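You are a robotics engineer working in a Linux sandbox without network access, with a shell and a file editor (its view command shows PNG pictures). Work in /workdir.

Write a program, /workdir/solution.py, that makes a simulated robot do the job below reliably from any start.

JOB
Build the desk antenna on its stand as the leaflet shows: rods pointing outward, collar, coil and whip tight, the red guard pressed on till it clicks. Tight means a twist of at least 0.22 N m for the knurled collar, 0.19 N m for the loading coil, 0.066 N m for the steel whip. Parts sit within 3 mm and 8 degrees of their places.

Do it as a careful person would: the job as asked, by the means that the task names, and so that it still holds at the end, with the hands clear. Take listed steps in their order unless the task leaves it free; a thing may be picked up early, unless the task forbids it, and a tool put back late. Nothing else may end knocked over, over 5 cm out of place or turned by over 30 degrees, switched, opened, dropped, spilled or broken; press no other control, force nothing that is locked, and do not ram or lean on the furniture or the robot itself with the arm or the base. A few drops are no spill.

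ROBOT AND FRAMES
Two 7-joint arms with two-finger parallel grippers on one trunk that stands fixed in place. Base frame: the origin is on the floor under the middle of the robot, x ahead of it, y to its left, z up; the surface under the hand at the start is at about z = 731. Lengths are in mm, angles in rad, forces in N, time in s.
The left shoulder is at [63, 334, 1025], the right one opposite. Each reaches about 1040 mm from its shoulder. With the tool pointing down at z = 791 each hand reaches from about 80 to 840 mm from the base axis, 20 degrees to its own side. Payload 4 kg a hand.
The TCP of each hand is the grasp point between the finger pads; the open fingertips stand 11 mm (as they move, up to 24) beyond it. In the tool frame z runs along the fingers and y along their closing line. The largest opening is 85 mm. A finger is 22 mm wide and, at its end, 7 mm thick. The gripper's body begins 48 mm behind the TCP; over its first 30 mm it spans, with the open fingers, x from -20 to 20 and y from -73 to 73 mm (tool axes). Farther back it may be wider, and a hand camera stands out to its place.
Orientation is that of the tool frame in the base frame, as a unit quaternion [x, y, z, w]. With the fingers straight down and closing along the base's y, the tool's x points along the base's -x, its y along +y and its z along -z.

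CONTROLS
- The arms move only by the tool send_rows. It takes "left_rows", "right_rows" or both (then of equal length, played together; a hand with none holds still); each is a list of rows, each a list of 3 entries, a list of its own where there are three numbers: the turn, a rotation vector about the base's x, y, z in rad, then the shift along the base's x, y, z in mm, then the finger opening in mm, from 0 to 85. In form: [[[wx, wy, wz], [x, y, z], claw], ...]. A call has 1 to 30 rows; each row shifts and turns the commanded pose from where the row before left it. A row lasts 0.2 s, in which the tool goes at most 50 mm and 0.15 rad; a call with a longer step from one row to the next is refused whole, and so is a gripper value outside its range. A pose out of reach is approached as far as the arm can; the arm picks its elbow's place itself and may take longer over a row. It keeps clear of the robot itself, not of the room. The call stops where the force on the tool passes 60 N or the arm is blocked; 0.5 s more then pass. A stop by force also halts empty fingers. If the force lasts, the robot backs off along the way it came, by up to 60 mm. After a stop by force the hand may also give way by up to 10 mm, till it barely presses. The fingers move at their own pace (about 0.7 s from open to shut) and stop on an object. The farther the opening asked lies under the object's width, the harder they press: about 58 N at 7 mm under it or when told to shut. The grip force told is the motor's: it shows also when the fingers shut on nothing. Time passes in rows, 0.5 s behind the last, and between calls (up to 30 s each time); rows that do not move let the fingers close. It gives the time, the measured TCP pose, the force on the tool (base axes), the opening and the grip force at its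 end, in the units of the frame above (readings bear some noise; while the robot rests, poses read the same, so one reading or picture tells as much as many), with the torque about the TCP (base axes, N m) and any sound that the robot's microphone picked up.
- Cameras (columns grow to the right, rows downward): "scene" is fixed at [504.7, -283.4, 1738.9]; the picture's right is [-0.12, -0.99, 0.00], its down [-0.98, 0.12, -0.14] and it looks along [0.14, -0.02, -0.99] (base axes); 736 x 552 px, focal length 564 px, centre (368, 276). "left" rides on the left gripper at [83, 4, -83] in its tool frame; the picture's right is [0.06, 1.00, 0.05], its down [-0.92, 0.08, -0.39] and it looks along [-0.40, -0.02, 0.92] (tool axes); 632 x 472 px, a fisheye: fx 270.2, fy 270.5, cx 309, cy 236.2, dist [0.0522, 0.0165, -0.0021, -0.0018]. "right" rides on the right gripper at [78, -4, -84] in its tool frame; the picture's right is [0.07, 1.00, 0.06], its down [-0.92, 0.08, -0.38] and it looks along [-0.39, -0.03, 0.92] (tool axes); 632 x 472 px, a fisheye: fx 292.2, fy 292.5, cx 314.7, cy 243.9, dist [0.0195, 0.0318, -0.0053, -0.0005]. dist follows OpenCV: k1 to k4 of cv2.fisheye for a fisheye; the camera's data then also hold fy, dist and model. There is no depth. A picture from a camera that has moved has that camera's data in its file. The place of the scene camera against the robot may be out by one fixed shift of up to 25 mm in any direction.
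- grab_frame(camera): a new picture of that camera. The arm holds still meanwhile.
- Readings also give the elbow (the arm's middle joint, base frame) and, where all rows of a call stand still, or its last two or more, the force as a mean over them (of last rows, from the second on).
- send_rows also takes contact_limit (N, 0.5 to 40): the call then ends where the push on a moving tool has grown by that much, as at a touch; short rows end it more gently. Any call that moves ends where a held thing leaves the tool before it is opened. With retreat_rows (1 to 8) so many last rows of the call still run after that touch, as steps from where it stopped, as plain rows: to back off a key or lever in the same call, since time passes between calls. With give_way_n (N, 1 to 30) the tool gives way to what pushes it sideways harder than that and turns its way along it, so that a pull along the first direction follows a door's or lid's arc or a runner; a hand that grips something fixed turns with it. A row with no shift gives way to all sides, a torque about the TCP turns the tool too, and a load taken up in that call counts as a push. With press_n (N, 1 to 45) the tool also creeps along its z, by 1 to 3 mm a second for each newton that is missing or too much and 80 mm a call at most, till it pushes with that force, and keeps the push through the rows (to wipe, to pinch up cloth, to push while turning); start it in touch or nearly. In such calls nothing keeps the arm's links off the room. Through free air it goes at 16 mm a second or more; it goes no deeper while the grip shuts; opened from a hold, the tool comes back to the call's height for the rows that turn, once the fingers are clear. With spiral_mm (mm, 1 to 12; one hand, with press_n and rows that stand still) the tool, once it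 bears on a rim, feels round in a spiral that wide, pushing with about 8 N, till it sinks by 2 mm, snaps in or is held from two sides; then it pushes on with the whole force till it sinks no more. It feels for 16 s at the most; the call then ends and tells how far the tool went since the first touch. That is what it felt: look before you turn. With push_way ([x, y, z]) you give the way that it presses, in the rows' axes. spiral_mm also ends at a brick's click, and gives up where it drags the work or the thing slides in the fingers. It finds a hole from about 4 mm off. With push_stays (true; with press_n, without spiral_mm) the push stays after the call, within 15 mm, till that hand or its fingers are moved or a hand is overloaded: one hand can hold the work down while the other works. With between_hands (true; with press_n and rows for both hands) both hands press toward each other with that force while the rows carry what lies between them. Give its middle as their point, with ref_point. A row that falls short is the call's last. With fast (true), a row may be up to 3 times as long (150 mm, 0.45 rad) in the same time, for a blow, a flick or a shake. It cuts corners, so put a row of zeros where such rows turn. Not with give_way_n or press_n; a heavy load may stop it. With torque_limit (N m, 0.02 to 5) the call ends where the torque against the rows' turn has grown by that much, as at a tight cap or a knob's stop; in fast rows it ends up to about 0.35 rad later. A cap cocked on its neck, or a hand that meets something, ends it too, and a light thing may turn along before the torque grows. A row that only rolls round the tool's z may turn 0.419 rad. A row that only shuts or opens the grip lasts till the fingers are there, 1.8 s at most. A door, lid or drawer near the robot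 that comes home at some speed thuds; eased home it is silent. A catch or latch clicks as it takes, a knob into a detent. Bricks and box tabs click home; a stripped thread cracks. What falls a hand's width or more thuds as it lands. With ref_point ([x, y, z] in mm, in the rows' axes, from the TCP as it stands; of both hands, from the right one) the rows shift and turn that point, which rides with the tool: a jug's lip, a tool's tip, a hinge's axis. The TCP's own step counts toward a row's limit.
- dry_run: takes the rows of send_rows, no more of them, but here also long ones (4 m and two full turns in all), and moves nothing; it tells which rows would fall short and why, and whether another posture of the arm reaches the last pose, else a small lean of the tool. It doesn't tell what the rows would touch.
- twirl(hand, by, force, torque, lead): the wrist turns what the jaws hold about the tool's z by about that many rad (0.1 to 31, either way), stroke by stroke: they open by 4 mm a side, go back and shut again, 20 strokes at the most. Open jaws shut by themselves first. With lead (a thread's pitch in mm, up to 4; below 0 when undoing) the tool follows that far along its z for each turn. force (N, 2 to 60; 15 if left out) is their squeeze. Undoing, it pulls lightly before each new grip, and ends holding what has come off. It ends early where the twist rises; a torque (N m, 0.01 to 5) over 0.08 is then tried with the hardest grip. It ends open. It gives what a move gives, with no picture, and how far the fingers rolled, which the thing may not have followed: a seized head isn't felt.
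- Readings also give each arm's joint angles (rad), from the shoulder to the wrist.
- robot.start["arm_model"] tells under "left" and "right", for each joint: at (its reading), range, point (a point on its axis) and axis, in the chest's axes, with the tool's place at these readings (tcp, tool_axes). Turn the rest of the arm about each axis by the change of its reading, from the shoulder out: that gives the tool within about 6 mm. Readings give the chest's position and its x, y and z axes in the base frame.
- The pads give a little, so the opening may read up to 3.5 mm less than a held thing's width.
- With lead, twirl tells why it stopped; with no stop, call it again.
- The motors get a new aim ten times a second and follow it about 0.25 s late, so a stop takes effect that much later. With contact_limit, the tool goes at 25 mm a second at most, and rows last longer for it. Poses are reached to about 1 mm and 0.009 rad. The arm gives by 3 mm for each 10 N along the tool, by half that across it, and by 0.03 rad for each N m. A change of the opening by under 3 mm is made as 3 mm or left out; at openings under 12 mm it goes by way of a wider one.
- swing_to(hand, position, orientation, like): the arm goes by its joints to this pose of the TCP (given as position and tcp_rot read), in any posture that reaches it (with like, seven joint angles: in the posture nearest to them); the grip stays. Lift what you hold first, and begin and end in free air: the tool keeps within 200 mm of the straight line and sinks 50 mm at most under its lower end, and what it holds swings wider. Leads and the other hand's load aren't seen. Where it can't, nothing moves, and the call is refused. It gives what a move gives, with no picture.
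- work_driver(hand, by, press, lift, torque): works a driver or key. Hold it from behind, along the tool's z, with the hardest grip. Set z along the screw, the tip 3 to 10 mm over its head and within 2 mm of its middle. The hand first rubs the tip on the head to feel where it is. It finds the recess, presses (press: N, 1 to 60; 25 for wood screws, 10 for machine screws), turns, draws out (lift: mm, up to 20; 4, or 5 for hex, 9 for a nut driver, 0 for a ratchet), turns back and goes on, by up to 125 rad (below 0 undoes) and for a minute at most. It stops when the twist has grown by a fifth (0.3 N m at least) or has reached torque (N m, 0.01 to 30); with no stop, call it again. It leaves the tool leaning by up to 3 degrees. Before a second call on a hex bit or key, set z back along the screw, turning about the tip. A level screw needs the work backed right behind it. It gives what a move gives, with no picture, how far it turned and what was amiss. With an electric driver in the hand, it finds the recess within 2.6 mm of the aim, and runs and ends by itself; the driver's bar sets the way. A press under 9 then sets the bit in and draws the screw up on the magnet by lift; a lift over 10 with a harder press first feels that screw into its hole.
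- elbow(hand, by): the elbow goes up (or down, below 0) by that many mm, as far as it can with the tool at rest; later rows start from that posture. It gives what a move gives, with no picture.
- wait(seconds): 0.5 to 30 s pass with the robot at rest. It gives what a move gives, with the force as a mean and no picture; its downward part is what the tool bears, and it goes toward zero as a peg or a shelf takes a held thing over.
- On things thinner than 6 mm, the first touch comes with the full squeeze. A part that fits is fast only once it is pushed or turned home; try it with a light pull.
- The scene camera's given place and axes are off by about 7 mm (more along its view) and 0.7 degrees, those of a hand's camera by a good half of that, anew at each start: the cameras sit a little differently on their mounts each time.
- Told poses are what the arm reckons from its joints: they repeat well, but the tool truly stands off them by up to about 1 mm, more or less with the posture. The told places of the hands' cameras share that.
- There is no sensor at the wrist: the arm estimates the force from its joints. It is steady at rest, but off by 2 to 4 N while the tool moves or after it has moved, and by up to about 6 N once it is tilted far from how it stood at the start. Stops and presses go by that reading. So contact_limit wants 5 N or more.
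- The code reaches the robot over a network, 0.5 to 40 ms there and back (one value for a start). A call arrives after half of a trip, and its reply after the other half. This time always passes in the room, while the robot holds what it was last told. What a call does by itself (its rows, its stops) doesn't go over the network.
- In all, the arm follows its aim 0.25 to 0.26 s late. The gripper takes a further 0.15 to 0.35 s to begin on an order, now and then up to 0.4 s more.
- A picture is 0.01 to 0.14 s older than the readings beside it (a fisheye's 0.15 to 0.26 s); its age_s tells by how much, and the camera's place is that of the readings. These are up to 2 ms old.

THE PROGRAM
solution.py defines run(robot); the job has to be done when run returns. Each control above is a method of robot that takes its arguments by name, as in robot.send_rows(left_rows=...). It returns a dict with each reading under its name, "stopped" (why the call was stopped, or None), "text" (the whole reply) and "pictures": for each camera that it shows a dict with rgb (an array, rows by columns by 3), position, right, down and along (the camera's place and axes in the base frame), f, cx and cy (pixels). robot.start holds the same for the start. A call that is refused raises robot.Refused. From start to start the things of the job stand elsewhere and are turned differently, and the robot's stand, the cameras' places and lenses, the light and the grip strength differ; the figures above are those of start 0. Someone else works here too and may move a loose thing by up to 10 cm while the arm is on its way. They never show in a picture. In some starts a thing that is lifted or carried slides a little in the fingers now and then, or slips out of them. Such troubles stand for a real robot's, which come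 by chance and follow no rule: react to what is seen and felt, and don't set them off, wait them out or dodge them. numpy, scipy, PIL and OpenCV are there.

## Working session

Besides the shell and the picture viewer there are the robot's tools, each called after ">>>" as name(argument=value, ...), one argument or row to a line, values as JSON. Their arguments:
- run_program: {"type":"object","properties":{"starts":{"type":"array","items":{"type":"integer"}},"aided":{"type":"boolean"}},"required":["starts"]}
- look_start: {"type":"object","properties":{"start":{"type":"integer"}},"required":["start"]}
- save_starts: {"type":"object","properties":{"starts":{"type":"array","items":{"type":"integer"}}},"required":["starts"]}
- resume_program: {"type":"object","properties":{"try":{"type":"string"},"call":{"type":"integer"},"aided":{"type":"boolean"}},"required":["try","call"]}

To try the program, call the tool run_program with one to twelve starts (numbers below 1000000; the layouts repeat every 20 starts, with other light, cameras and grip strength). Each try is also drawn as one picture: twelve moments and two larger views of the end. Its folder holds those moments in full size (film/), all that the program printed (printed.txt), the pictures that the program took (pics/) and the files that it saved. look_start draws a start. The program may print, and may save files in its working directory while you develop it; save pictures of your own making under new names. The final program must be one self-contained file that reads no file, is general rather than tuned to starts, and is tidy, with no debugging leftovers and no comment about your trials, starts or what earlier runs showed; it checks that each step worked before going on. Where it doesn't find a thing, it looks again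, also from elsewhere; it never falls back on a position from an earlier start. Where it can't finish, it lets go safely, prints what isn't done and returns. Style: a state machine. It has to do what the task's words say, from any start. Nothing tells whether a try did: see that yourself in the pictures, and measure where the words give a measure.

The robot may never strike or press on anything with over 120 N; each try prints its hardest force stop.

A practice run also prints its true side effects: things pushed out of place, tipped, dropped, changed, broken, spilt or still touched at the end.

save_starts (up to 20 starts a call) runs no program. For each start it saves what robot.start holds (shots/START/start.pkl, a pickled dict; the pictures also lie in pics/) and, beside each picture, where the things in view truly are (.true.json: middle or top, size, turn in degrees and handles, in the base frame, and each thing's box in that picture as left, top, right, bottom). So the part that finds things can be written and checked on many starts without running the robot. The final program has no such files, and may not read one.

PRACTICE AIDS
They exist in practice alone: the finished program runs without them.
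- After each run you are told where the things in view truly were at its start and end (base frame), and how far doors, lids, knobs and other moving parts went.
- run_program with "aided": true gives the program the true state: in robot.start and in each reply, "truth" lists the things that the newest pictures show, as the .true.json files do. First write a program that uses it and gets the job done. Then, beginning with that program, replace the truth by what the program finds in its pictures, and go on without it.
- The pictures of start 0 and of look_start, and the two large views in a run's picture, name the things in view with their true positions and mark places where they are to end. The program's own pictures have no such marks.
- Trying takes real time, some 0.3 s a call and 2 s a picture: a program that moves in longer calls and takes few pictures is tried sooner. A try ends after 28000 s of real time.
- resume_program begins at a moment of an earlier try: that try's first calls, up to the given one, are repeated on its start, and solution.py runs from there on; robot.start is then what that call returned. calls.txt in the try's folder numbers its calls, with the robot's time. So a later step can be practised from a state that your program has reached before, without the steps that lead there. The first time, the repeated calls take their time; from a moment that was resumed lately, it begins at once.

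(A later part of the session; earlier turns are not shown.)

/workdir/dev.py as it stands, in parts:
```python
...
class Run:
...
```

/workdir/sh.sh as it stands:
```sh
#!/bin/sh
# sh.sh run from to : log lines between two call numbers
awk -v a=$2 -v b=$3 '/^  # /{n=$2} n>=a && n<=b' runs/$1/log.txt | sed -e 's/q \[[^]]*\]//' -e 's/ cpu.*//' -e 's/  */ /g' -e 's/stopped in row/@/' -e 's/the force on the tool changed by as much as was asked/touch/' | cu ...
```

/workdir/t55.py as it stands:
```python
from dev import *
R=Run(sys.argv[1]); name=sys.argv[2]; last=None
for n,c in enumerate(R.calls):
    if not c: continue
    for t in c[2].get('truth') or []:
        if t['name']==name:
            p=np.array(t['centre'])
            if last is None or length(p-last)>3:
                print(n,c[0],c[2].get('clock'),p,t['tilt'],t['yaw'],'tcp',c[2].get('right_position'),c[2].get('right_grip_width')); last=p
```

```bash
cd /workdir && cat src/f_arm.py && cat > t66.py <<'EOF'
from dev import *
R=Run(sys.argv[1]); a,b=int(sys.argv[2]),int(sys.argv[3])
last={}
for n,c in enumerate(R.calls):
    if not c or not a<=n<=b: continue
    if c[0]!='grab_frame': continue
    s=''
    for t in c[2].get('truth') or []:
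        if t['name'] in ('cross hub','clamp disc','knurled collar','insulator','loading coil','antenna stand','copper sleeve'):
            s+=f" {t['name'].split()[-1][:4]} {t['centre'][2]:.1f} t{t['tilt']:.0f} y{t['yaw']:.0f} |"
    print(n,s)
EOF
python t66.py 029_start103 380 790
```

```text
# ---------------------------------------------------------------- the arm

SHOULDER, LEFT_SHOULDER = np.array([[61.0, -335.0, 1025.0], [61.0, 335.0, 1025.0]])
UPPER_ARM, FOREARM, WRIST_TO_TCP = 420.8, 314.4, 309.5
FINGERS_DOWN = np.diag([1.0, -1.0, -1.0])
OPEN, SHUT = 85.0, 0.0


class Trouble(Exception):
    """A step went wrong and may be tried again."""


class NoWay(Trouble):
    """The arm cannot get to a pose, and has not moved."""


class CannotFinish(Exception):
    """There is no way to go on."""


def stacked(poses):
    return np.array([pose.p for pose in poses]), np.array([pose.R for pose in poses])


def dot(a, b):
    return (a * b).sum(-1)


def postures(tools):
    """The arm at each tool pose, with the elbow swung to many places.

    Gives the elbows, the sizes of the seven joint angles, and how unlikely each posture is:
    the arm keeps its joints near their middles.
    """
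    p, R = stacked(tools)
    wrists = p - WRIST_TO_TCP * R[:, :, 2] - SHOULDER
    span = np.clip(np.linalg.norm(wrists, axis=1, keepdims=True), 245, 734)
    along = (UPPER_ARM ** 2 - FOREARM ** 2 + span ** 2) / (2 * span)
    right, swings = unit(np.cross(wrists, EZ)), np.arange(-60, 91, 15).reshape(-1, 1, 1) * DEG
    out = np.cos(swings) * np.cross(right, unit(wrists)) + np.sin(swings) * right
    elbows = along * unit(wrists) + np.sqrt(UPPER_ARM ** 2 - along ** 2) * out
    link, hinge, cosines = EZ, EY, []
    for following in (unit(elbows), unit(wrists - elbows), R[:, :, 2]):
        across = unit(np.cross(link, following))
        cosines += [dot(hinge, across), dot(link, following)]
        link, hinge = following, across
    joints = np.arccos(np.clip([*cosines, -dot(hinge, R[:, :, 1])], -1, 1))
    effort = (joints ** 2).sum(0)
    return SHOULDER + elbows, joints, effort - effort.min(0)


def least_bend(joints, unlikely):
    """How nearly straight the wrist may be. It may flip over when it passes through there."""
    return np.where(unlikely < 0.8, joints[5], np.inf).min(0)


def excess(value, easy, limit):
    """A cost that grows from 0 at an easy value to 10 at the limit, and is endless beyond."""
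    part = np.maximum((value - easy) / (limit - easy), 0)
    return np.where(part > 1, np.inf, 10 * part ** 2)


def strain(tools, straightest=0.22):
    """How awkward each tool pose is for the arm."""
    p, R = stacked(tools)
    wrists = p - WRIST_TO_TCP * R[:, :, 2]
    span = np.linalg.norm(wrists - SHOULDER, axis=1)
    _, joints, unlikely = postures(tools)
    roll, bend, spin = joints[4:]
    costs = excess(roll, 1.1, 2.5) + excess(bend, 1.7, 1.98) + excess(spin, 1.5, 2.75) + unlikely
    return (costs.min(0) + excess(least_bend(joints, unlikely), 0.6, straightest)
            + excess(span, 680, 729) + excess(span, 360, 280) + excess(wrists[:, 0], 260, 170))


def hand(spin, lean=np.zeros(3)):
    """The tool's axes: fingers down, spun about the vertical, then leant by a rotation vector."""
    return turn(lean) @ turn(spin * EZ) @ FINGERS_DOWN


def lean_of(tool):
    return unit(np.cross(-EZ, tool.R[:, 2])) * angle_between(-EZ, tool.R[:, 2])


def spin_of(tool, near=0.0):
    """The hand's spin, counted so that the wrist's last joint is within half a turn of an angle."""
    middle = bearing(tool.p - WRIST_TO_TCP * tool.R[:, 2] - SHOULDER) + near
    return middle + wrap(bearing(turn(-lean_of(tool)) @ tool.R[:, 0]) - middle)


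def within_reach(pose, span=712.0):
    """The pose, drawn in level toward the shoulder as far as the arm needs."""
    wrist = pose.p - WRIST_TO_TCP * pose.R[:, 2] - SHOULDER
    over = length(wrist[:2]) - math.sqrt(max(span ** 2 - wrist[2] ** 2, 1e4))
    return pose.shifted(-max(over, 0) * level(bearing(wrist)))


def straight(a, b, step, angle=0.13):
    """The poses after a on the straight way to b."""
    swing = turn_vector(b.R @ a.R.T)
    count = max(1, math.ceil(length(b.p - a.p) / step), math.ceil(length(swing) / angle))
    return [Pose(a.p + t * (b.p - a.p), turn(t * swing) @ a.R) for t in np.arange(1, count + 1) / count]


class Arm:
    """One of the robot's arms. The left one is worked through its mirror image, as if it were the right one."""

    def __init__(self, robot, bench, side):
        self.robot, self.bench, self.side, self.reply = robot, bench, side, robot.start
        self.mirror = np.array([1.0, 1.0 if side == 'right' else -1.0, 1.0])
        self.asked = OPEN
        self.strength = 58.0
        self.heard = ''

    def reading(self, name):
        return self.reply[f'{self.side}_{name}']

    @property
    def tool(self):
        axes = Rotation.from_quat(self.reading('tcp_rot')).as_matrix()
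        return Pose(self.mirror * self.reading('position'), axes * np.outer(self.mirror, self.mirror))

    @property
    def spin(self):
        return spin_of(self.tool, self.reading('joint angles')[6])

    @property
    def flipped(self):
        """Whether the shoulder or the wrist is bent the other way round, which brings joints near their ends."""
        joints = self.reading('joint angles')
        return abs(joints[0]) + abs(joints[2]) > math.pi and joints[1] < 0 or abs(joints[4]) > math.pi / 2 and joints[5] < 0

    @property
    def width(self):
        return self.reading('grip_width')

    @property
    def force(self):
        return self.mirror * self.reading('ft_force')

    def moment(self, axis):
        """The torque on the tool about a vertical axis, in N m."""
        return self.reading('wrist_torque')[2] + np.cross(self.tool.p - axis, self.force)[2] / 1000

    def look(self):
        picture = self.robot.grab_frame(camera=self.side)['pictures'][self.side]
        return View(picture, self.tool, self.width, self.bench)

    def unflip(self):
        """Swings a flipped arm back, at a pose high over the bench."""
        axes = hand(0, -55 * DEG * EY) * np.outer(self.mirror, self.mirror)
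        for like in (self.reading('joint angles'), [0, 0, 0, 1.7, 0, 0.5, 0]):
            with contextlib.suppress(self.robot.Refused):
                self.reply = self.robot.swing_to(hand=self.side, position=(self.mirror * [620, -400, 1200]).tolist(),
                                                 orientation=Rotation.from_matrix(axes).as_quat().tolist(), like=list(like))

    def rows(self, path):
        return [[(turn_vector(b.R @ a.R.T) * self.mirror * self.mirror[1]).tolist(), ((b.p - a.p) * self.mirror).tolist(),
                 float(self.asked)] for a, b in zip([self.tool, *path], path)]

    def follow(self, path, rest=0, **options):
        """Takes the tool through some poses. Tells whether a limit among the options ended that."""
        path = [pose for a, b in zip([self.tool, *path], path) for pose in straight(a, b, 49.5, 0.148)]
        rows = self.rows([*path, *[path[-1]] * rest])
        for first in range(0, len(rows), 30):
            width = self.width
            self.reply = self.robot.send_rows(**{self.side + '_rows': rows[first:first + 30]}, **options)
            self.heard += str(self.reply.get('heard') or '')
            stopped = self.reply['stopped']
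            if stopped and 'left the tool' in stopped and self.width < width - 2:
                self.reply = self.robot.wait(seconds=1)
                raise Trouble('the part slipped out of the fingers')
            if stopped and not options:
                raise Trouble('the arm was stopped: ' + stopped)
            if stopped:
                return True
        return False

    def can_follow(self, path):
        answer = self.robot.dry_run(**{self.side + '_rows': self.rows(path[::-(len(path) // 30 + 1)][::-1])})
        return self.side + ' hand would fall short' not in answer

    def rise(self, by):
        self.follow([within_reach(pose, 730) for pose in straight(self.tool, self.tool.shifted(by * EZ), 15)], rest=1)

    def shift(self, by, step=25.0, **options):
        return self.follow(straight(self.tool, self.tool.shifted(by), step), **options)

    def give(self):
        """The level shift that eases the sideways force on a tool that presses down."""
        return 0.2 * self.force * [1, 1, 0] * (self.force[2] > 10)

    def lift_off(self):
        """Takes a downward push off, till the tool is clear."""
        clear = self.tool.p[2] + 5
        for _ in range(20):
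            if self.tool.p[2] < clear:
                self.shift(self.give() + 6 * EZ, contact_limit=40)

    def stay(self, rows, **options):
        return self.follow([self.tool] * rows, **options)

    def grip(self, opening):
        self.asked = min(max(opening, SHUT), OPEN)
        self.stay(1)

    def squeeze(self, width, force):
        self.grip(width - 7 * force / self.strength)

    def take(self, width):
        self.grip(SHUT)
        self.strength = max(self.reading('grip_force'), 25)
        if not max(width - 3.5, 2) < self.width < width + 2:
            raise Trouble(f'the fingers shut to {self.width:.0f} mm instead of {width:.0f}')

    def settle(self, goal, within=0.3):
        """Corrects the small errors that the sticking joints leave after a move."""
        for _ in range(7):
            tool = self.tool
            off, swing = goal.p - tool.p, turn_vector(goal.R @ tool.R.T)
            if length(off * [1, 1, 0.4]) < within and length(swing) < within / 35:
                return
            gain = 1.0 if length(off) > 2.5 or length(swing) > 0.03 else 0.65
            self.follow(straight(tool, Pose(tool.p + gain * off, turn(gain * swing) @ tool.R), 20))
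        if length(goal.p - self.tool.p) > 3:
            raise Trouble('the arm does not reach its aim')
388  stan 820.0 t0 y-179 | slee 789.0 t0 y-119 | hub 824.0 t0 y-180 | disc 851.0 t0 y73 | insu 752.0 t0 y84 | coll 750.0 t0 y169 | coil 756.0 t90 y-171 |
399  stan 820.0 t0 y-179 | slee 789.0 t0 y-119 | hub 824.0 t0 y-179 | disc 851.0 t0 y72 | insu 752.0 t0 y84 | coll 750.0 t0 y-161 | coil 756.0 t90 y-171 |
402  stan 820.0 t0 y-179 | slee 789.0 t0 y-119 | hub 824.0 t0 y-179 | disc 851.0 t0 y72 | insu 752.0 t0 y84 | coll 750.0 t0 y-161 | coil 756.0 t90 y-171 |
405  stan 820.0 t0 y-179 | slee 789.0 t0 y-119 | hub 824.0 t0 y-179 | disc 851.0 t0 y72 | insu 752.0 t0 y84 | coll 750.0 t0 y-161 | coil 756.0 t90 y-171 |
408  stan 820.0 t0 y-179 | slee 789.0 t0 y-119 | hub 824.0 t0 y-179 | disc 851.0 t0 y72 | insu 752.0 t0 y84 | coll 750.0 t0 y-161 | coil 756.0 t90 y-171 |
411  stan 820.0 t0 y-179 | slee 789.0 t0 y-119 | hub 824.0 t0 y-179 | disc 851.0 t0 y72 | insu 752.0 t0 y84 | coll 750.0 t0 y-161 | coil 756.0 t90 y-171 |
416  stan 820.0 t0 y-179 | slee 789.0 t0 y-119 | hub 824.0 t0 y-179 | disc 851.0 t0 y72 | insu 752.0 t0 y84 | coll 750.0 t0 y-161 | coil 756.0 t90 y-171 |
421  stan 820.0 t0 y-179 | slee 789.0 t0 y-119 | hub 824.0 t0 y-179 | disc 851.0 t0 y72 | insu 752.0 t0 y84 | coll 750.0 t0 y-161 | coil 756.0 t90 y-171 |
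425  stan 820.0 t0 y-179 | slee 789.0 t0 y-119 | hub 825.0 t4 y-179 | disc 858.0 t9 y60 | insu 752.0 t0 y84 | coll 780.0 t0 y-132 | coil 756.0 t90 y-171 |
432  stan 820.0 t0 y-179 | slee 789.0 t0 y-119 | hub 825.0 t4 y-179 | disc 858.0 t9 y60 | insu 752.0 t0 y84 | coll 750.0 t0 y-132 | coil 756.0 t90 y-171 |
440  stan 820.0 t0 y-179 | slee 789.0 t0 y-119 | hub 825.0 t4 y-179 | disc 858.0 t9 y60 | insu 752.0 t0 y84 | coll 750.0 t0 y-132 | coil 756.0 t90 y-171 |
444  stan 820.0 t0 y-179 | slee 789.0 t0 y-119 | hub 825.0 t4 y-179 | disc 858.0 t9 y60 | insu 752.0 t0 y84 | coll 913.0 t0 y-132 | coil 756.0 t90 y-171 |
459  stan 820.0 t0 y-179 | slee 789.0 t0 y-119 | hub 825.0 t4 y-179 | disc 858.0 t9 y60 | insu 752.0 t0 y84 | coll 874.0 t0 y-133 | coil 756.0 t90 y-171 |
465  stan 820.0 t0 y-179 | slee 789.0 t0 y-119 | hub 825.0 t2 y-179 | disc 858.0 t8 y59 | insu 752.0 t0 y84 | coll 873.0 t0 y-3 | coil 756.0 t90 y-171 |
475  stan 820.0 t0 y-179 | slee 789.0 t0 y-119 | hub 825.0 t2 y-179 | disc 858.0 t8 y59 | insu 752.0 t0 y84 | coll 873.0 t0 y127 | coil 756.0 t90 y-171 |
485  stan 820.0 t0 y-179 | slee 789.0 t0 y-119 | hub 825.0 t4 y-179 | disc 857.0 t8 y58 | insu 752.0 t0 y84 | coll 872.0 t0 y-103 | coil 756.0 t90 y-171 |
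491  stan 820.0 t0 y-179 | slee 789.0 t0 y-119 | hub 825.0 t7 y-179 | disc 857.0 t4 y54 | insu 752.0 t0 y84 | coll 871.0 t0 y27 | coil 756.0 t90 y-171 |
498  stan 820.0 t0 y-179 | slee 789.0 t0 y-119 | hub 826.0 t9 y-179 | disc 856.0 t1 y44 | insu 752.0 t0 y84 | coll 870.0 t0 y178 | coil 756.0 t90 y-171 |
505  stan 820.0 t0 y-179 | slee 789.0 t0 y-119 | hub 825.0 t9 y-179 | disc 856.0 t0 y39 | insu 752.0 t0 y84 | coll 869.0 t0 y68 | coil 756.0 t90 y-171 |
512  stan 820.0 t0 y-179 | slee 789.0 t0 y-119 | hub 825.0 t9 y-179 | disc 856.0 t0 y35 | insu 752.0 t0 y84 | coll 869.0 t0 y64 | coil 756.0 t90 y-171 |
520  stan 820.0 t0 y-179 | slee 789.0 t0 y-119 | hub 825.0 t9 y-179 | disc 856.0 t0 y34 | insu 752.0 t0 y84 | coll 869.0 t0 y63 | coil 756.0 t90 y-171 |
547  stan 820.0 t0 y-179 | slee 789.0 t0 y-119 | hub 825.0 t9 y-179 | disc 856.0 t0 y33 | insu 752.0 t0 y84 | coll 869.0 t0 y62 | coil 756.0 t90 y-171 |
551  stan 820.0 t0 y-179 | slee 789.0 t0 y-119 | hub 826.0 t9 y-180 | disc 856.0 t0 y31 | insu 752.0 t0 y84 | coll 869.0 t0 y57 | coil 756.0 t90 y-171 |
554  stan 820.0 t0 y-179 | slee 789.0 t0 y-119 | hub 825.0 t9 y-180 | disc 856.0 t0 y30 | insu 752.0 t0 y84 | coll 869.0 t0 y45 | coil 756.0 t90 y-171 |
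556  stan 820.0 t0 y-179 | slee 789.0 t0 y-119 | hub 825.0 t9 y-180 | disc 856.0 t0 y29 | insu 752.0 t0 y84 | coll 869.0 t0 y40 | coil 756.0 t90 y-171 |
558  stan 820.0 t0 y-179 | slee 789.0 t0 y-119 | hub 825.0 t9 y-180 | disc 856.0 t0 y28 | insu 752.0 t0 y84 | coll 869.0 t0 y34 | coil 756.0 t90 y-171 |
560  stan 820.0 t0 y-179 | slee 789.0 t0 y-119 | hub 825.0 t9 y180 | disc 856.0 t0 y28 | insu 752.0 t0 y84 | coll 869.0 t0 y28 | coil 756.0 t90 y-171 |
562  stan 820.0 t0 y-179 | slee 789.0 t0 y-119 | hub 825.0 t9 y180 | disc 856.0 t0 y27 | insu 752.0 t0 y84 | coll 869.0 t0 y23 | coil 756.0 t90 y-171 |
571  stan 820.0 t0 y-179 | slee 789.0 t0 y-119 | hub 825.0 t9 y-179 | disc 856.0 t0 y32 | insu 752.0 t0 y84 | coll 869.0 t0 y27 | coil 756.0 t90 y-171 |
576  stan 820.0 t0 y-179 | slee 789.0 t0 y-119 | hub 825.0 t9 y-180 | disc 856.0 t0 y31 | insu 752.0 t0 y84 | coll 869.0 t0 y22 | coil 756.0 t90 y-171 |
578  stan 820.0 t0 y-179 | slee 789.0 t0 y-119 | hub 825.0 t9 y-180 | disc 856.0 t0 y30 | insu 752.0 t0 y84 | coll 869.0 t0 y17 | coil 756.0 t90 y-171 |
580  stan 820.0 t0 y-179 | slee 789.0 t0 y-119 | hub 825.0 t9 y-180 | disc 856.0 t0 y29 | insu 752.0 t0 y84 | coll 869.0 t0 y12 | coil 756.0 t90 y-171 |
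582  stan 820.0 t0 y-179 | slee 789.0 t0 y-119 | hub 825.0 t9 y180 | disc 856.0 t0 y29 | insu 752.0 t0 y84 | coll 869.0 t0 y6 | coil 756.0 t90 y-171 |
584  stan 820.0 t0 y-179 | slee 789.0 t0 y-119 | hub 825.0 t10 y180 | disc 856.0 t0 y28 | insu 752.0 t0 y84 | coll 869.0 t0 y0 | coil 756.0 t90 y-171 |
586  stan 820.0 t0 y-179 | slee 789.0 t0 y-119 | hub 825.0 t10 y180 | disc 856.0 t0 y27 | insu 752.0 t0 y84 | coll 869.0 t0 y-5 | coil 756.0 t90 y-171 |
588  stan 820.0 t0 y-180 | slee 789.0 t0 y-119 | hub 825.0 t9 y180 | disc 856.0 t0 y27 | insu 752.0 t0 y84 | coll 869.0 t0 y-11 | coil 756.0 t90 y-171 |
597  stan 820.0 t0 y-180 | slee 789.0 t0 y-119 | hub 825.0 t9 y-180 | disc 856.0 t0 y31 | insu 752.0 t0 y84 | coll 869.0 t0 y-7 | coil 756.0 t90 y-171 |
602  stan 820.0 t0 y-180 | slee 789.0 t0 y-119 | hub 825.0 t9 y-180 | disc 856.0 t0 y31 | insu 752.0 t0 y84 | coll 869.0 t0 y-9 | coil 756.0 t90 y-171 |
604  stan 820.0 t0 y-180 | slee 789.0 t0 y-119 | hub 825.0 t9 y180 | disc 856.0 t0 y30 | insu 752.0 t0 y84 | coll 869.0 t0 y-14 | coil 756.0 t90 y-171 |
606  stan 820.0 t0 y-180 | slee 789.0 t0 y-119 | hub 825.0 t9 y180 | disc 856.0 t0 y29 | insu 752.0 t0 y84 | coll 869.0 t0 y-19 | coil 756.0 t90 y-171 |
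608  stan 820.0 t0 y-180 | slee 789.0 t0 y-119 | hub 825.0 t9 y180 | disc 856.0 t0 y28 | insu 752.0 t0 y84 | coll 869.0 t0 y-24 | coil 756.0 t90 y-171 |
610  stan 820.0 t0 y-180 | slee 789.0 t0 y-119 | hub 825.0 t9 y180 | disc 856.0 t0 y28 | insu 752.0 t0 y84 | coll 869.0 t0 y-30 | coil 756.0 t90 y-171 |
612  stan 820.0 t0 y-180 | slee 789.0 t0 y-119 | hub 825.0 t9 y180 | disc 856.0 t0 y27 | insu 752.0 t0 y84 | coll 869.0 t0 y-35 | coil 756.0 t90 y-171 |
614  stan 820.0 t0 y-180 | slee 789.0 t0 y-119 | hub 825.0 t9 y180 | disc 856.0 t0 y27 | insu 752.0 t0 y84 | coll 869.0 t0 y-40 | coil 756.0 t90 y-171 |
631  stan 820.0 t0 y-180 | slee 789.0 t0 y-119 | hub 825.0 t10 y-180 | disc 856.0 t0 y33 | insu 752.0 t0 y84 | coll 869.0 t0 y-34 | coil 756.0 t90 y-171 |
635  stan 820.0 t0 y-180 | slee 789.0 t0 y-119 | hub 825.0 t10 y-180 | disc 856.0 t0 y33 | insu 752.0 t0 y84 | coll 869.0 t0 y-34 | coil 756.0 t90 y-171 |
639  stan 820.0 t0 y-180 | slee 789.0 t0 y-119 | hub 825.0 t10 y-180 | disc 856.0 t0 y33 | insu 752.0 t0 y84 | coll 869.0 t0 y-34 | coil 756.0 t90 y-171 |
643  stan 820.0 t0 y-180 | slee 789.0 t0 y-119 | hub 825.0 t10 y-180 | disc 856.0 t0 y33 | insu 752.0 t0 y84 | coll 869.0 t0 y-34 | coil 756.0 t90 y-171 |
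647  stan 820.0 t0 y-180 | slee 789.0 t0 y-119 | hub 825.0 t10 y-180 | disc 856.0 t0 y33 | insu 915.0 t0 y97 | coll 869.0 t0 y-34 | coil 756.0 t90 y-171 |
653  stan 820.0 t0 y-180 | slee 789.0 t0 y-119 | hub 825.0 t9 y-180 | disc 856.0 t1 y33 | insu 884.0 t0 y100 | coll 869.0 t0 y-34 | coil 756.0 t90 y-171 |
656  stan 820.0 t0 y-180 | slee 789.0 t0 y-119 | hub 825.0 t9 y-180 | disc 856.0 t1 y33 | insu 884.0 t0 y100 | coll 869.0 t0 y-34 | coil 756.0 t90 y-171 |
660  stan 820.0 t0 y-180 | slee 789.0 t0 y-119 | hub 825.0 t9 y-180 | disc 856.0 t1 y33 | insu 884.0 t0 y100 | coll 869.0 t0 y-34 | coil 756.0 t90 y-171 |
670  stan 820.0 t0 y-180 | slee 789.0 t0 y-119 | hub 825.0 t9 y-180 | disc 856.0 t1 y33 | insu 884.0 t0 y100 | coll 869.0 t0 y-34 | coil 756.0 t90 y-81 |
674  stan 820.0 t0 y-180 | slee 789.0 t0 y-119 | hub 825.0 t9 y-180 | disc 856.0 t1 y33 | insu 884.0 t0 y100 | coll 869.0 t0 y-34 | coil 785.0 t90 y4 |
682  stan 820.0 t0 y-180 | slee 789.0 t0 y-119 | hub 825.0 t9 y-180 | disc 856.0 t1 y33 | insu 884.0 t0 y100 | coll 869.0 t0 y-34 | coil 756.0 t90 y1 |
686  stan 820.0 t0 y-180 | slee 789.0 t0 y-119 | hub 825.0 t9 y-180 | disc 856.0 t1 y33 | insu 884.0 t0 y100 | coll 869.0 t0 y-34 | coil 756.0 t90 y0 |
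690  stan 820.0 t0 y-180 | slee 789.0 t0 y-119 | hub 825.0 t9 y-180 | disc 856.0 t1 y33 | insu 884.0 t0 y100 | coll 869.0 t0 y-34 | coil 797.0 t1 y140 |
697  stan 820.0 t0 y-180 | slee 789.0 t0 y-119 | hub 825.0 t9 y-180 | disc 856.0 t1 y33 | insu 884.0 t0 y100 | coll 869.0 t0 y-34 | coil 767.0 t0 y140 |
703  stan 820.0 t0 y-180 | slee 789.0 t0 y-119 | hub 825.0 t9 y-180 | disc 856.0 t1 y33 | insu 884.0 t0 y100 | coll 869.0 t0 y-34 | coil 767.0 t0 y140 |
708  stan 820.0 t0 y-180 | slee 789.0 t0 y-119 | hub 825.0 t9 y-180 | disc 856.0 t1 y33 | insu 884.0 t0 y100 | coll 869.0 t0 y-34 | coil 931.0 t0 y-37 |
718  stan 820.0 t0 y-180 | slee 789.0 t0 y-119 | hub 825.0 t9 y-180 | disc 856.0 t1 y34 | insu 884.0 t0 y101 | coll 869.0 t0 y-34 | coil 917.0 t0 y-38 |
724  stan 820.0 t0 y-180 | slee 789.0 t0 y-119 | hub 825.0 t9 y-180 | disc 856.0 t1 y35 | insu 884.0 t0 y101 | coll 869.0 t0 y-33 | coil 917.0 t0 y89 |
732  stan 820.0 t0 y-180 | slee 789.0 t0 y-119 | hub 825.0 t9 y-180 | disc 856.0 t1 y36 | insu 884.0 t0 y96 | coll 869.0 t0 y-33 | coil 917.0 t0 y-141 |
739  stan 820.0 t0 y-180 | slee 789.0 t0 y-119 | hub 825.0 t9 y-180 | disc 856.0 t1 y37 | insu 884.0 t0 y96 | coll 869.0 t0 y-33 | coil 917.0 t0 y-10 |
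746  stan 820.0 t0 y-180 | slee 789.0 t0 y-119 | hub 825.0 t9 y-180 | disc 856.0 t1 y37 | insu 884.0 t0 y91 | coll 869.0 t0 y-32 | coil 917.0 t0 y119 |
766  stan 820.0 t0 y-180 | slee 789.0 t0 y-119 | hub 825.0 t9 y-180 | disc 856.0 t1 y38 | insu 884.0 t0 y85 | coll 869.0 t0 y-33 | coil 917.0 t0 y119 |
769  stan 820.0 t0 y-180 | slee 789.0 t0 y-119 | hub 825.0 t9 y-180 | disc 856.0 t1 y38 | insu 884.0 t0 y85 | coll 869.0 t0 y-33 | coil 917.0 t0 y119 |
772  stan 820.0 t0 y-180 | slee 789.0 t0 y-119 | hub 825.0 t9 y-180 | disc 856.0 t1 y38 | insu 884.0 t0 y85 | coll 869.0 t0 y-33 | coil 917.0 t0 y119 |
775  stan 820.0 t0 y-180 | slee 789.0 t0 y-119 | hub 825.0 t9 y-180 | disc 856.0 t1 y38 | insu 884.0 t0 y85 | coll 869.0 t0 y-33 | coil 917.0 t0 y119 |
778  stan 820.0 t0 y-180 | slee 789.0 t0 y-119 | hub 825.0 t9 y-180 | disc 856.0 t1 y38 | insu 884.0 t0 y85 | coll 869.0 t0 y-33 | coil 917.0 t0 y119 |
782  stan 820.0 t0 y-180 | slee 789.0 t0 y-119 | hub 825.0 t9 y-180 | disc 856.0 t1 y38 | insu 884.0 t0 y85 | coll 869.0 t0 y-33 | coil 917.0 t0 y119 |
787  stan 820.0 t0 y-180 | slee 789.0 t0 y-119 | hub 825.0 t9 y-180 | disc 856.0 t1 y38 | insu 884.0 t0 y85 | coll 869.0 t0 y-33 | coil 917.0 t0 y119 |
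```

View /workdir/runs/029_start103/film.png

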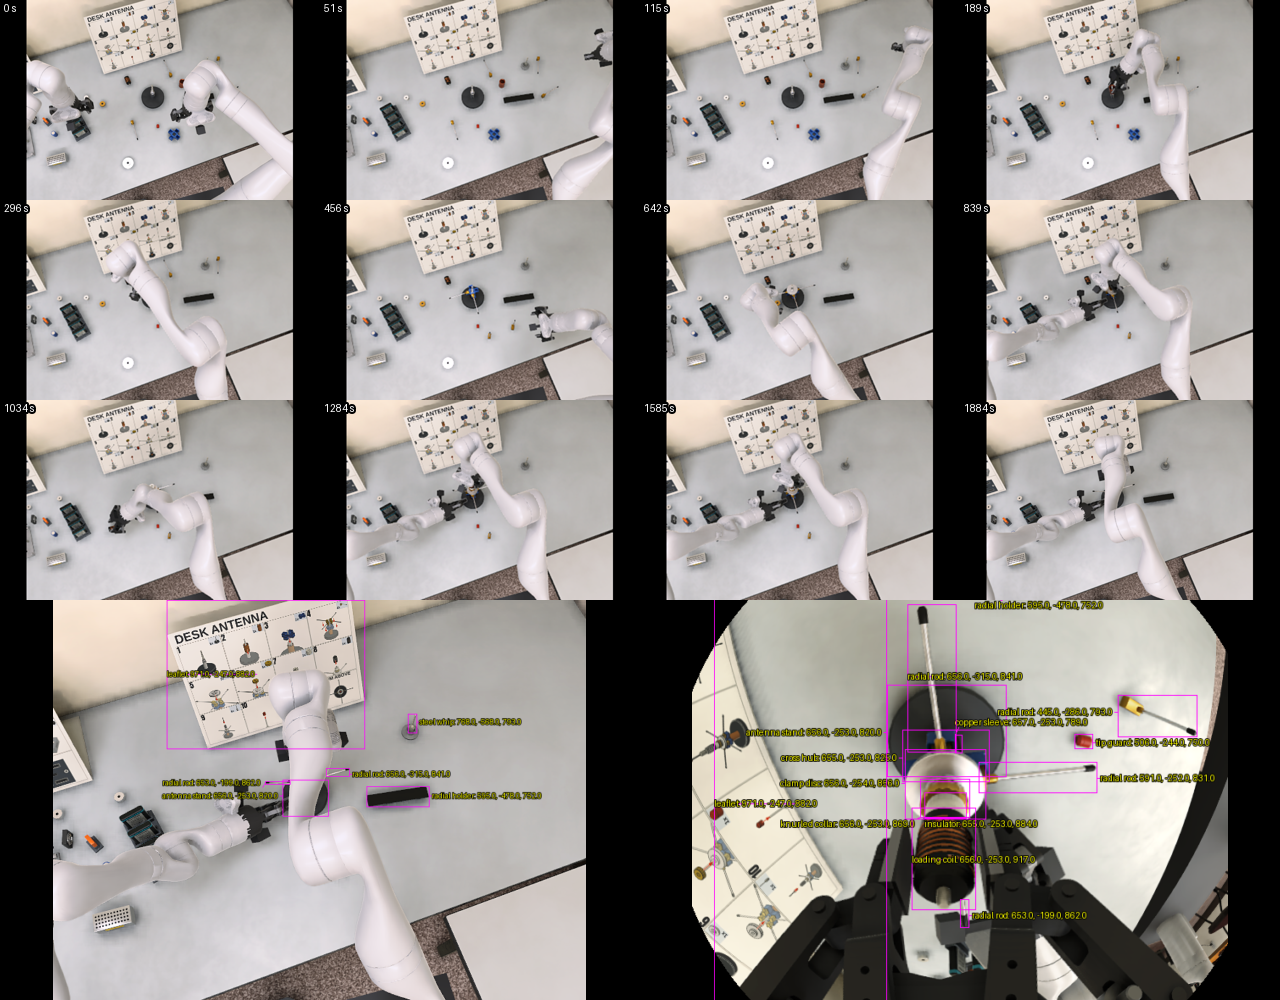

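```bash
cd /workdir && W=190 ./sh.sh 029_start103 383 445; python t55.py 029_start103 'radial rod' | awk '$1>380 && $1<450' | head -60
```

```text
 # 383 589.5 1 [685.4 -2.4 768.7] F [ 0.2 -1.1 1.5] T -0.14 w 44.0 0 
 # 384 590.2 1 [685.7 -0.3 769.3] F [-0.5 -1.5 1.4] T -0.05 w 44.0 0 
 # 385 591.0 1 [685.5 -2. 769.2] F [-1. -0.9 0.9] T -0.1 w 44.0 0 
 # 386 591.7 1 [684.7 -1.5 768.5] F [-0.4 -1.5 1.2] T -0.05 w 44.0 0 
 # 387 593.5 1 [685. -1.7 769.2] F [ 0.3 -1.4 1.3] T -0.02 w 28.5 84 
 # 388 pic
 # 389 594.9 4 [684.6 -1.5 814.4] F [ 1.2 -0.3 -0.8] T -0.08 w 28.5 84 | z788 y169 t0
> carry collar call 389
= stroke [ 80. -150.]
 # 391 601.6 27 [ 660.4 -229.3 932.8] F [ 1.3 -0.9 1.6] T -0.08 w 38.0 0 {'heard': 'thud'} | z743 y-161 t0
! SLID collar call 391 [ -13.3 55.7 -163.4] t0
 # 392 603.1 1 [ 660.7 -229.8 933. ] F [ 0.8 -0.2 1.6] T -0.08 w 0.0 63 | z743 y-161 t0
! INJECTED DROP collar call 392 height 164
 # 393 604.7 0 seconds=1 [ 660.7 -229.8 932.9] F [ 0.9 -0.2 1.6] T -0.08 w 0.0 63 | z743 y-161 t0
collar, carry: the part slipped out of the fingers
> recover collar call 393
 # 394 606.0 1 [ 660.7 -229.8 932.9] F [ 0.8 -0.2 1.7] T -0.08 w 44.5 0 
 # 395 607.5 5 [ 660. -229.3 984.6] F [ 0.8 -2. -0.1] T -0.13 w 44.5 0 
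> search collar call 395
 # 396 609.3 1 [ 659.9 -229.5 984.2] F [ 0.8 -2. -0.2] T -0.12 w 85.2 0 
 # 398 611.7 9 [ 612.7 -179.7 1064.7] F [-0.3 -1. 1.1] T -0.02 w 85.2 0 
 # 399 pic
 # 401 614.5 8 [ 562.4 -325.1 1041.6] F [ 1.5 0.4 -0.2] T -0.14 w 85.2 0 
 # 402 pic
 # 404 620.6 21 [ 584.9 -176.4 811.6] F [-0.2 -0.8 1.3] T 0.02 w 85.2 0 
 # 405 pic
 # 407 625.8 17 [ 596.1 -171.1 866.2] F [ 0.5 -0.3 1.2] T -0.09 w 85.2 0 
 # 408 pic
 # 410 629.0 7 [ 594.4 -138.1 813.2] F [-0.3 0. 1.7] T -0.01 w 85.2 0 
 # 411 pic
= settle_pose collar 0.6 [ 646.6 -173.2 743.8] [ 0. -0. 10.]
= examine True
= search [ 646.6 -173.2 743.8] up [ 0. -0. 10.] coll[-0.4 -0.2 0.5] y-161 t0
> choose collar call 411
= choose collar [ 646.6 -173.2 743.8] mount=False cost 10.1 lean 45>45 open+16
> pick collar call 411
 # 412 641.7 1 [ 594.4 -138.1 813.3] F [-0.1 0.1 1.7] T 0.0 w 44.5 0 
 # 414 648.8 30 [ 647.2 -163.9 814.5] F [ 0.6 -2.2 1.9] T -0.18 w 44.5 0 
 # 415 649.8 2 [ 647.4 -163.8 814.5] F [ 0.4 -1.6 2. ] T -0.1 w 44.5 0 
 # 416 pic
 match pick collar 0.5
 # 417 650.6 1 [ 647.2 -163.8 815.7] F [ 0.2 -1.5 1.8] T -0.02 w 44.5 0 
 # 418 651.3 1 [ 646.8 -162.1 815. ] F [ 0.2 -2.2 2. ] T -0.1 w 44.5 0 
 # 419 653.7 9 contact=8 [ 646.5 -162.2 769.7] F [-0.5 -2.3 3.3] T 0.13 w 44.5 0 
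 # 420 655.0 1 [ 646.7 -162.1 770.1] F [-0.3 -2.2 3.4] T 0.13 w 28.0 84 
 # 421 pic
 # 422 656.4 4 [ 646.9 -162.7 814.5] F [ 0. -2.5 1.8] T -0.13 w 28.0 84 | z788 y-161 t0
> set_down collar call 422
 # 424 661.6 21 [535.2 -31.9 800.4] F [ 0.7 -2.2 1.6] T 0.01 w 28.0 84 | z773 y-132 t0
 # 425 pic
= update_hold [ 0. 0.3 -0.1] coll[-0.9 0.6 0.8] y-132 t0
 # 426 662.4 1 [535.2 -31.8 791.6] F [ 0.3 -2. 2.5] T -0.03 w 28.0 84 | z765 y-132 t0
 # 427 665.8 14 contact=7 [535.8 -31.5 770.3] F [-0.7 -1. 6.8] T 0.0 w 28.0 84 | z743 y-132 t0
= lower above 0.2 [540.6 -39.8 744. ]
 # 428 667.5 1 [535.8 -31.5 770.3] F [-0.1 -0.6 3.2] T 0.03 w 43.5 0 
 # 429 668.9 4 [535.7 -31.5 812.2] F [-0.8 -1.2 0.4] T 0.04 w 43.5 0 
> choose collar call 429
= choose collar [540.6 -39.8 743.8] mount=True cost 0.4 lean 0>0 open+16
> pick collar call 429
 # 431 671.9 11 [540.3 -40. 814.7] F [1.3 0. 1. ] T -0.08 w 43.5 0 
 # 432 pic
 match pick collar 0.53
 # 433 672.7 1 [540.3 -39.9 814.7] F [1.3 0.1 1.1] T -0.09 w 43.5 0 
 # 434 673.5 1 [541.2 -39.1 814.2] F [ 0.8 -0.4 1.9] T -0.05 w 43.5 0 
 # 435 674.2 1 [541.7 -39.7 814.1] F [ 0.7 -0.3 1.9] T -0.06 w 43.5 0 
 # 436 676.5 9 contact=8 [542. -41.1 769. ] F [-0.1 0.3 1.2] T 0.04 w 43.5 0 
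 # 437 677.3 1 [541.8 -41.2 768.9] F [-0.1 0.1 1.2] T 0.05 w 43.5 0 
 # 438 678.0 1 [541.3 -39.8 769. ] F [ 0.2 -0.1 1. ] T -0.06 w 43.5 0 
 # 439 679.4 1 [541.3 -39.7 769.1] F [ 0.3 -0.1 1.1] T -0.05 w 28.0 85 
 # 440 pic
 # 441 680.7 4 [541.4 -40.5 814.5] F [ 1.2 -1.5 -0.8] T -0.02 w 28.0 85 | z788 y-132 t0
> carry collar call 441
= stroke [ 120. -110.]
 # 443 685.2 17 [ 657.6 -255. 932.8] F [ 0.4 -0.4 0.2] T -0.06 w 28.0 84 | z907 y-132 t0
 # 444 pic
= update_hold [ 0. 0.4 -0.1] coll[-0.2 0.6 1.2] y-132 t0
= locate_stand True [ 657.7 -254.9 743.8] stan[-0.3 0.1 0.5] y-179 t0 
 # 445 686.2 1 [ 657.9 -253.8 932.8] F [ 0.6 -0.6 0.2] T -0.06 w 28.0 84 | z907 y-132 t0
381 send_rows 588.0 [ 658. -320.  832.] 0 -91.0 tcp [684.7, -0.9, 769.3] 44.0
381 send_rows 588.0 [ 445. -286.  793.] 90 159.0 tcp [684.7, -0.9, 769.3] 44.0
381 send_rows 588.0 [ 594. -255.  832.] 0 -180.0 tcp [684.7, -0.9, 769.3] 44.0
381 send_rows 588.0 [ 657. -191.  832.] 0 91.0 tcp [684.7, -0.9, 769.3] 44.0
382 send_rows 588.8 [ 658. -320.  832.] 0 -91.0 tcp [686.0, -1.2, 769.6] 44.0
382 send_rows 588.8 [ 445. -286.  793.] 90 159.0 tcp [686.0, -1.2, 769.6] 44.0
382 send_rows 588.8 [ 594. -255.  832.] 0 -180.0 tcp [686.0, -1.2, 769.6] 44.0
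382 send_rows 588.8 [ 657. -191.  832.] 0 91.0 tcp [686.0, -1.2, 769.6] 44.0
383 send_rows 589.5 [ 658. -320.  832.] 0 -91.0 tcp [685.4, -2.4, 768.7] 44.0
383 send_rows 589.5 [ 445. -286.  793.] 90 159.0 tcp [685.4, -2.4, 768.7] 44.0
383 send_rows 589.5 [ 594. -255.  832.] 0 -180.0 tcp [685.4, -2.4, 768.7] 44.0
383 send_rows 589.5 [ 657. -191.  832.] 0 91.0 tcp [685.4, -2.4, 768.7] 44.0
384 send_rows 590.2 [ 658. -320.  832.] 0 -91.0 tcp [685.7, -0.3, 769.3] 44.0
384 send_rows 590.2 [ 445. -286.  793.] 90 159.0 tcp [685.7, -0.3, 769.3] 44.0
384 send_rows 590.2 [ 594. -255.  832.] 0 -180.0 tcp [685.7, -0.3, 769.3] 44.0
384 send_rows 590.2 [ 657. -191.  832.] 0 91.0 tcp [685.7, -0.3, 769.3] 44.0
385 send_rows 591.0 [ 658. -320.  832.] 0 -91.0 tcp [685.5, -2.0, 769.2] 44.0
385 send_rows 591.0 [ 445. -286.  793.] 90 159.0 tcp [685.5, -2.0, 769.2] 44.0
385 send_rows 591.0 [ 594. -255.  832.] 0 -180.0 tcp [685.5, -2.0, 769.2] 44.0
385 send_rows 591.0 [ 657. -191.  832.] 0 91.0 tcp [685.5, -2.0, 769.2] 44.0
386 send_rows 591.7 [ 658. -320.  832.] 0 -91.0 tcp [684.7, -1.5, 768.5] 44.0
386 send_rows 591.7 [ 445. -286.  793.] 90 159.0 tcp [684.7, -1.5, 768.5] 44.0
386 send_rows 591.7 [ 594. -255.  832.] 0 -180.0 tcp [684.7, -1.5, 768.5] 44.0
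386 send_rows 591.7 [ 657. -191.  832.] 0 91.0 tcp [684.7, -1.5, 768.5] 44.0
387 send_rows 593.5 [ 658. -320.  832.] 0 -91.0 tcp [685.0, -1.7, 769.2] 28.5
387 send_rows 593.5 [ 445. -286.  793.] 90 159.0 tcp [685.0, -1.7, 769.2] 28.5
387 send_rows 593.5 [ 594. -255.  832.] 0 -180.0 tcp [685.0, -1.7, 769.2] 28.5
387 send_rows 593.5 [ 657. -191.  832.] 0 91.0 tcp [685.0, -1.7, 769.2] 28.5
388 grab_frame None [ 658. -320.  832.] 0 -91.0 tcp None None
388 grab_frame None [ 445. -286.  793.] 90 159.0 tcp None None
388 grab_frame None [ 594. -255.  832.] 0 -180.0 tcp None None
388 grab_frame None [ 657. -191.  832.] 0 91.0 tcp None None
389 send_rows 594.9 [ 658. -320.  832.] 0 -91.0 tcp [684.6, -1.5, 814.4] 28.5
389 send_rows 594.9 [ 445. -286.  793.] 90 159.0 tcp [684.6, -1.5, 814.4] 28.5
389 send_rows 594.9 [ 594. -255.  832.] 0 -180.0 tcp [684.6, -1.5, 814.4] 28.5
389 send_rows 594.9 [ 657. -191.  832.] 0 91.0 tcp [684.6, -1.5, 814.4] 28.5
390 dry_run None [ 658. -320.  832.] 0 -91.0 tcp None None
390 dry_run None [ 445. -286.  793.] 90 159.0 tcp None None
390 dry_run None [ 594. -255.  832.] 0 -180.0 tcp None None
390 dry_run None [ 657. -191.  832.] 0 91.0 tcp None None
391 send_rows 601.6 [ 659. -319.  832.] 0 -89.0 tcp [660.4, -229.3, 932.8] 38.0
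391 send_rows 601.6 [ 445. -286.  793.] 90 159.0 tcp [660.4, -229.3, 932.8] 38.0
391 send_rows 601.6 [ 594. -257.  832.] 0 -177.0 tcp [660.4, -229.3, 932.8] 38.0
391 send_rows 601.6 [ 657. -191.  832.] 0 91.0 tcp [660.4, -229.3, 932.8] 38.0
392 send_rows 603.1 [ 659. -319.  832.] 0 -89.0 tcp [660.7, -229.8, 933.0] 0.0
392 send_rows 603.1 [ 445. -286.  793.] 90 159.0 tcp [660.7, -229.8, 933.0] 0.0
392 send_rows 603.1 [ 594. -257.  832.] 0 -177.0 tcp [660.7, -229.8, 933.0] 0.0
392 send_rows 603.1 [ 657. -191.  832.] 0 91.0 tcp [660.7, -229.8, 933.0] 0.0
393 wait 604.7 [ 659. -319.  832.] 0 -89.0 tcp [660.7, -229.8, 932.9] 0.0
393 wait 604.7 [ 445. -286.  793.] 90 159.0 tcp [660.7, -229.8, 932.9] 0.0
393 wait 604.7 [ 594. -257.  832.] 0 -177.0 tcp [660.7, -229.8, 932.9] 0.0
393 wait 604.7 [ 657. -191.  832.] 0 91.0 tcp [660.7, -229.8, 932.9] 0.0
394 send_rows 606.0 [ 659. -319.  832.] 0 -89.0 tcp [660.7, -229.8, 932.9] 44.5
394 send_rows 606.0 [ 445. -286.  793.] 90 159.0 tcp [660.7, -229.8, 932.9] 44.5
394 send_rows 606.0 [ 594. -257.  832.] 0 -177.0 tcp [660.7, -229.8, 932.9] 44.5
394 send_rows 606.0 [ 657. -191.  832.] 0 91.0 tcp [660.7, -229.8, 932.9] 44.5
395 send_rows 607.5 [ 659. -319.  832.] 0 -89.0 tcp [660.0, -229.3, 984.6] 44.5
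395 send_rows 607.5 [ 445. -286.  793.] 90 159.0 tcp [660.0, -229.3, 984.6] 44.5
395 send_rows 607.5 [ 594. -257.  832.] 0 -177.0 tcp [660.0, -229.3, 984.6] 44.5
395 send_rows 607.5 [ 657. -191.  832.] 0 91.0 tcp [660.0, -229.3, 984.6] 44.5Traceback (most recent call last):
  File "/workdir/t55.py", line 9, in <module>
    print(n,c[0],c[2].get('clock'),p,t['tilt'],t['yaw'],'tcp',c[2].get('right_position'),c[2].get('right_grip_width')); last=p
    ~~~~~^^^^^^^^^^^^^^^^^^^^^^^^^^^^^^^^^^^^^^^^^^^^^^^^^^^^^^^^^^^^^^^^^^^^^^^^^^^^^^^^^^^^^^^^^^^^^^^^^^^^^^^^^^^^^
BrokenPipeError: [Errno 32] Broken pipe
```

```bash
cd /workdir && grep -nE "^(>|!|=|[a-z])" runs/029_start103/log.txt | grep -vE "update_hold|locate_stand|stroke|screw" | head -90 | cut -c1-150
```

```text
1:> survey sleeve call 0 cpu 0 wall 0
8:! UNFLIP right 9 [2.0, -0.644, 2.388, 0.792, 0.438, 1.822, 0.618]
11:! -> [-0.182, 0.016, 0.047, 1.775, -0.45, 0.442, 0.545]
26:= survey (np.float64(743.3), np.float64(0.971), 'stan[1.6 5.  1.6] y-179 t0')
27:> calibrate sleeve call 32 cpu 1 wall 38
44:= calibrate (array([5.5, 0.6, 1.1]), np.float64(744.5), np.float64(0.951), 'stan[-0.1 -0.2  1.3] y-179 t0')
45:> find sleeve call 54 cpu 3 wall 64
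84:= find [5.5 0.7 1.2] 743.8 0.949 yaw 0.5 stan[ 657 -255]0.54 hub[ 446 -309]0.48 slee[ 689 -416]0.61 coll[686  -2]0.68 rod[ 755 -374]0.45 rod[ 577 -
85:> choose sleeve call 109 cpu 29 wall 206
92:= choose sleeve [ 689.8 -416.2  743.8] mount=True cost 1.9 lean 30>30 open+16
93:> pick sleeve call 115 cpu 39 wall 264
103:> carry sleeve call 124 cpu 39 wall 276
108:> insert sleeve call 127 cpu 39 wall 280
111:= lower above 0.3 [ 658.5 -255.7  765. ]
112:> release sleeve call 129 cpu 39 wall 289
115:= release stan[-0.1 -0.7  0.5] y-179 t0
116:> check sleeve call 131 cpu 39 wall 291
119:sleeve: in place
120:> choose hub call 132 cpu 39 wall 292
121:= choose hub [ 446.1 -309.1  743.8] mount=True cost 1.6 lean 25>25 open+16
122:> pick hub call 132 cpu 39 wall 293
132:> carry hub call 141 cpu 40 wall 300
134:! SLID hub call 143 [ 0.1  0.1 -4.2] t3
145:> insert hub call 151 cpu 40 wall 309
148:= lower above 0.3 [ 658.2 -255.3  816.2]
149:> release hub call 153 cpu 40 wall 315
152:= release stan[-0.4 -0.4  0.5] y-179 t0 slee[-1.4 -0.4  0.4] y-119 t0
153:> check hub call 155 cpu 40 wall 317
156:hub: in place
157:> choose rod call 156 cpu 41 wall 320
158:= choose rod [ 577.9 -601.6  743.8] mount=True cost 4.3 lean 10>10 open+16
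159:> pick rod call 156 cpu 41 wall 322
170:> carry rod call 166 cpu 41 wall 330
182:> insert rod call 176 cpu 42 wall 342
184:= lower above 0.3 [ 658.3 -234.7  820.1]
185:> release rod call 177 cpu 42 wall 344
188:= release stan[-0.1 -0.1  0.5] y-179 t0 hub[-0.1 -0.1 -0.5] y91 t1
189:> check rod call 179 cpu 42 wall 346
192:rod: in place
193:> choose rod call 180 cpu 43 wall 350
194:= choose rod [ 553.9 -127.1  743.8] mount=True cost 4.8 lean 5>5 open+16
195:> pick rod call 180 cpu 43 wall 353
207:> carry rod call 191 cpu 43 wall 362
209:! SLID rod call 193 [  23.9  107.6 -112.9] t1
211:! INJECTED DROP rod call 194 height 189
213:rod, carry: the part slipped out of the fingers
214:> recover rod call 195 cpu 43 wall 367
217:> search rod call 197 cpu 43 wall 368
229:= settle_pose rod 0.55 [ 626.2 -227.3  771.9] [  0. -10.  -0.]
230:= examine True
231:= search [ 626.2 -227.3  771.9] up [  0. -10.  -0.] rod[-0.7  0.1  0.9] y-125 t90
232:> choose rod call 213 cpu 52 wall 414
233:= choose rod [ 755.3 -374.2  743.8] mount=True cost 8.5 lean 5>5 open+16
234:> pick rod call 213 cpu 52 wall 415
250:> carry rod call 228 cpu 53 wall 426
259:> insert rod call 235 cpu 53 wall 432
261:= lower above 0.6 [ 679.  -255.6  820.4]
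262:> release rod call 236 cpu 53 wall 436
265:= release stan[ 0.1 -0.4  0.5] y-179 t0 rod[-0.2 -1.7  2.1] y90 t3
266:> check rod call 238 cpu 53 wall 437
269:rod: in place
270:> choose rod call 239 cpu 54 wall 441
271:= choose rod [ 787.5 -646.   743.8] mount=False cost 6.4 lean 15>15 open+16
272:> pick rod call 239 cpu 61 wall 463
282:> set_down rod call 248 cpu 62 wall 474
288:= lower above 0.0 [ 504.4 -712.6  743.8]
291:> choose rod call 255 cpu 62 wall 481
292:= choose rod [ 504.4 -712.6  743.8] mount=True cost 4.3 lean 10>10 open+16
293:> pick rod call 255 cpu 62 wall 483
302:> carry rod call 263 cpu 62 wall 488
308:> insert rod call 267 cpu 63 wall 495
310:= lower above -0.0 [ 637.8 -254.9  819.8]
311:> release rod call 268 cpu 63 wall 499
314:= release stan[ 0.  -0.6  0.5] y-179 t0 rod[-0.2 -1.1  0.1] y0 t0
315:> check rod call 270 cpu 63 wall 501
318:rod: in place
319:> choose rod call 271 cpu 63 wall 503
320:= choose rod [ 626.2 -227.3  771.9] mount=False cost 29.0 lean 35>55 open+16
321:> pick rod call 271 cpu 70 wall 518
333:> set_down rod call 282 cpu 70 wall 533
339:= lower above 0.9 [ 447.7 -399.4  751.4]
342:> choose rod call 289 cpu 71 wall 545
343:= choose rod [ 447.7 -399.4  750.5] mount=False cost 4.6 lean 30>60 open+16
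344:> pick rod call 289 cpu 71 wall 545
349:rod, pick: the rod is no longer where it was
350:> recover rod call 293 cpu 71 wall 550
353:> search rod call 295 cpu 71 wall 551
367:= settle_pose rod 0.47 [ 446.5 -402.1  750.5] [10.  0.  0.]
369:= examine True
370:= search [ 446.5 -402.1  750.5] up [10.  0.  0.] rod[-1.   0.5  0.8] y-20 t90
```

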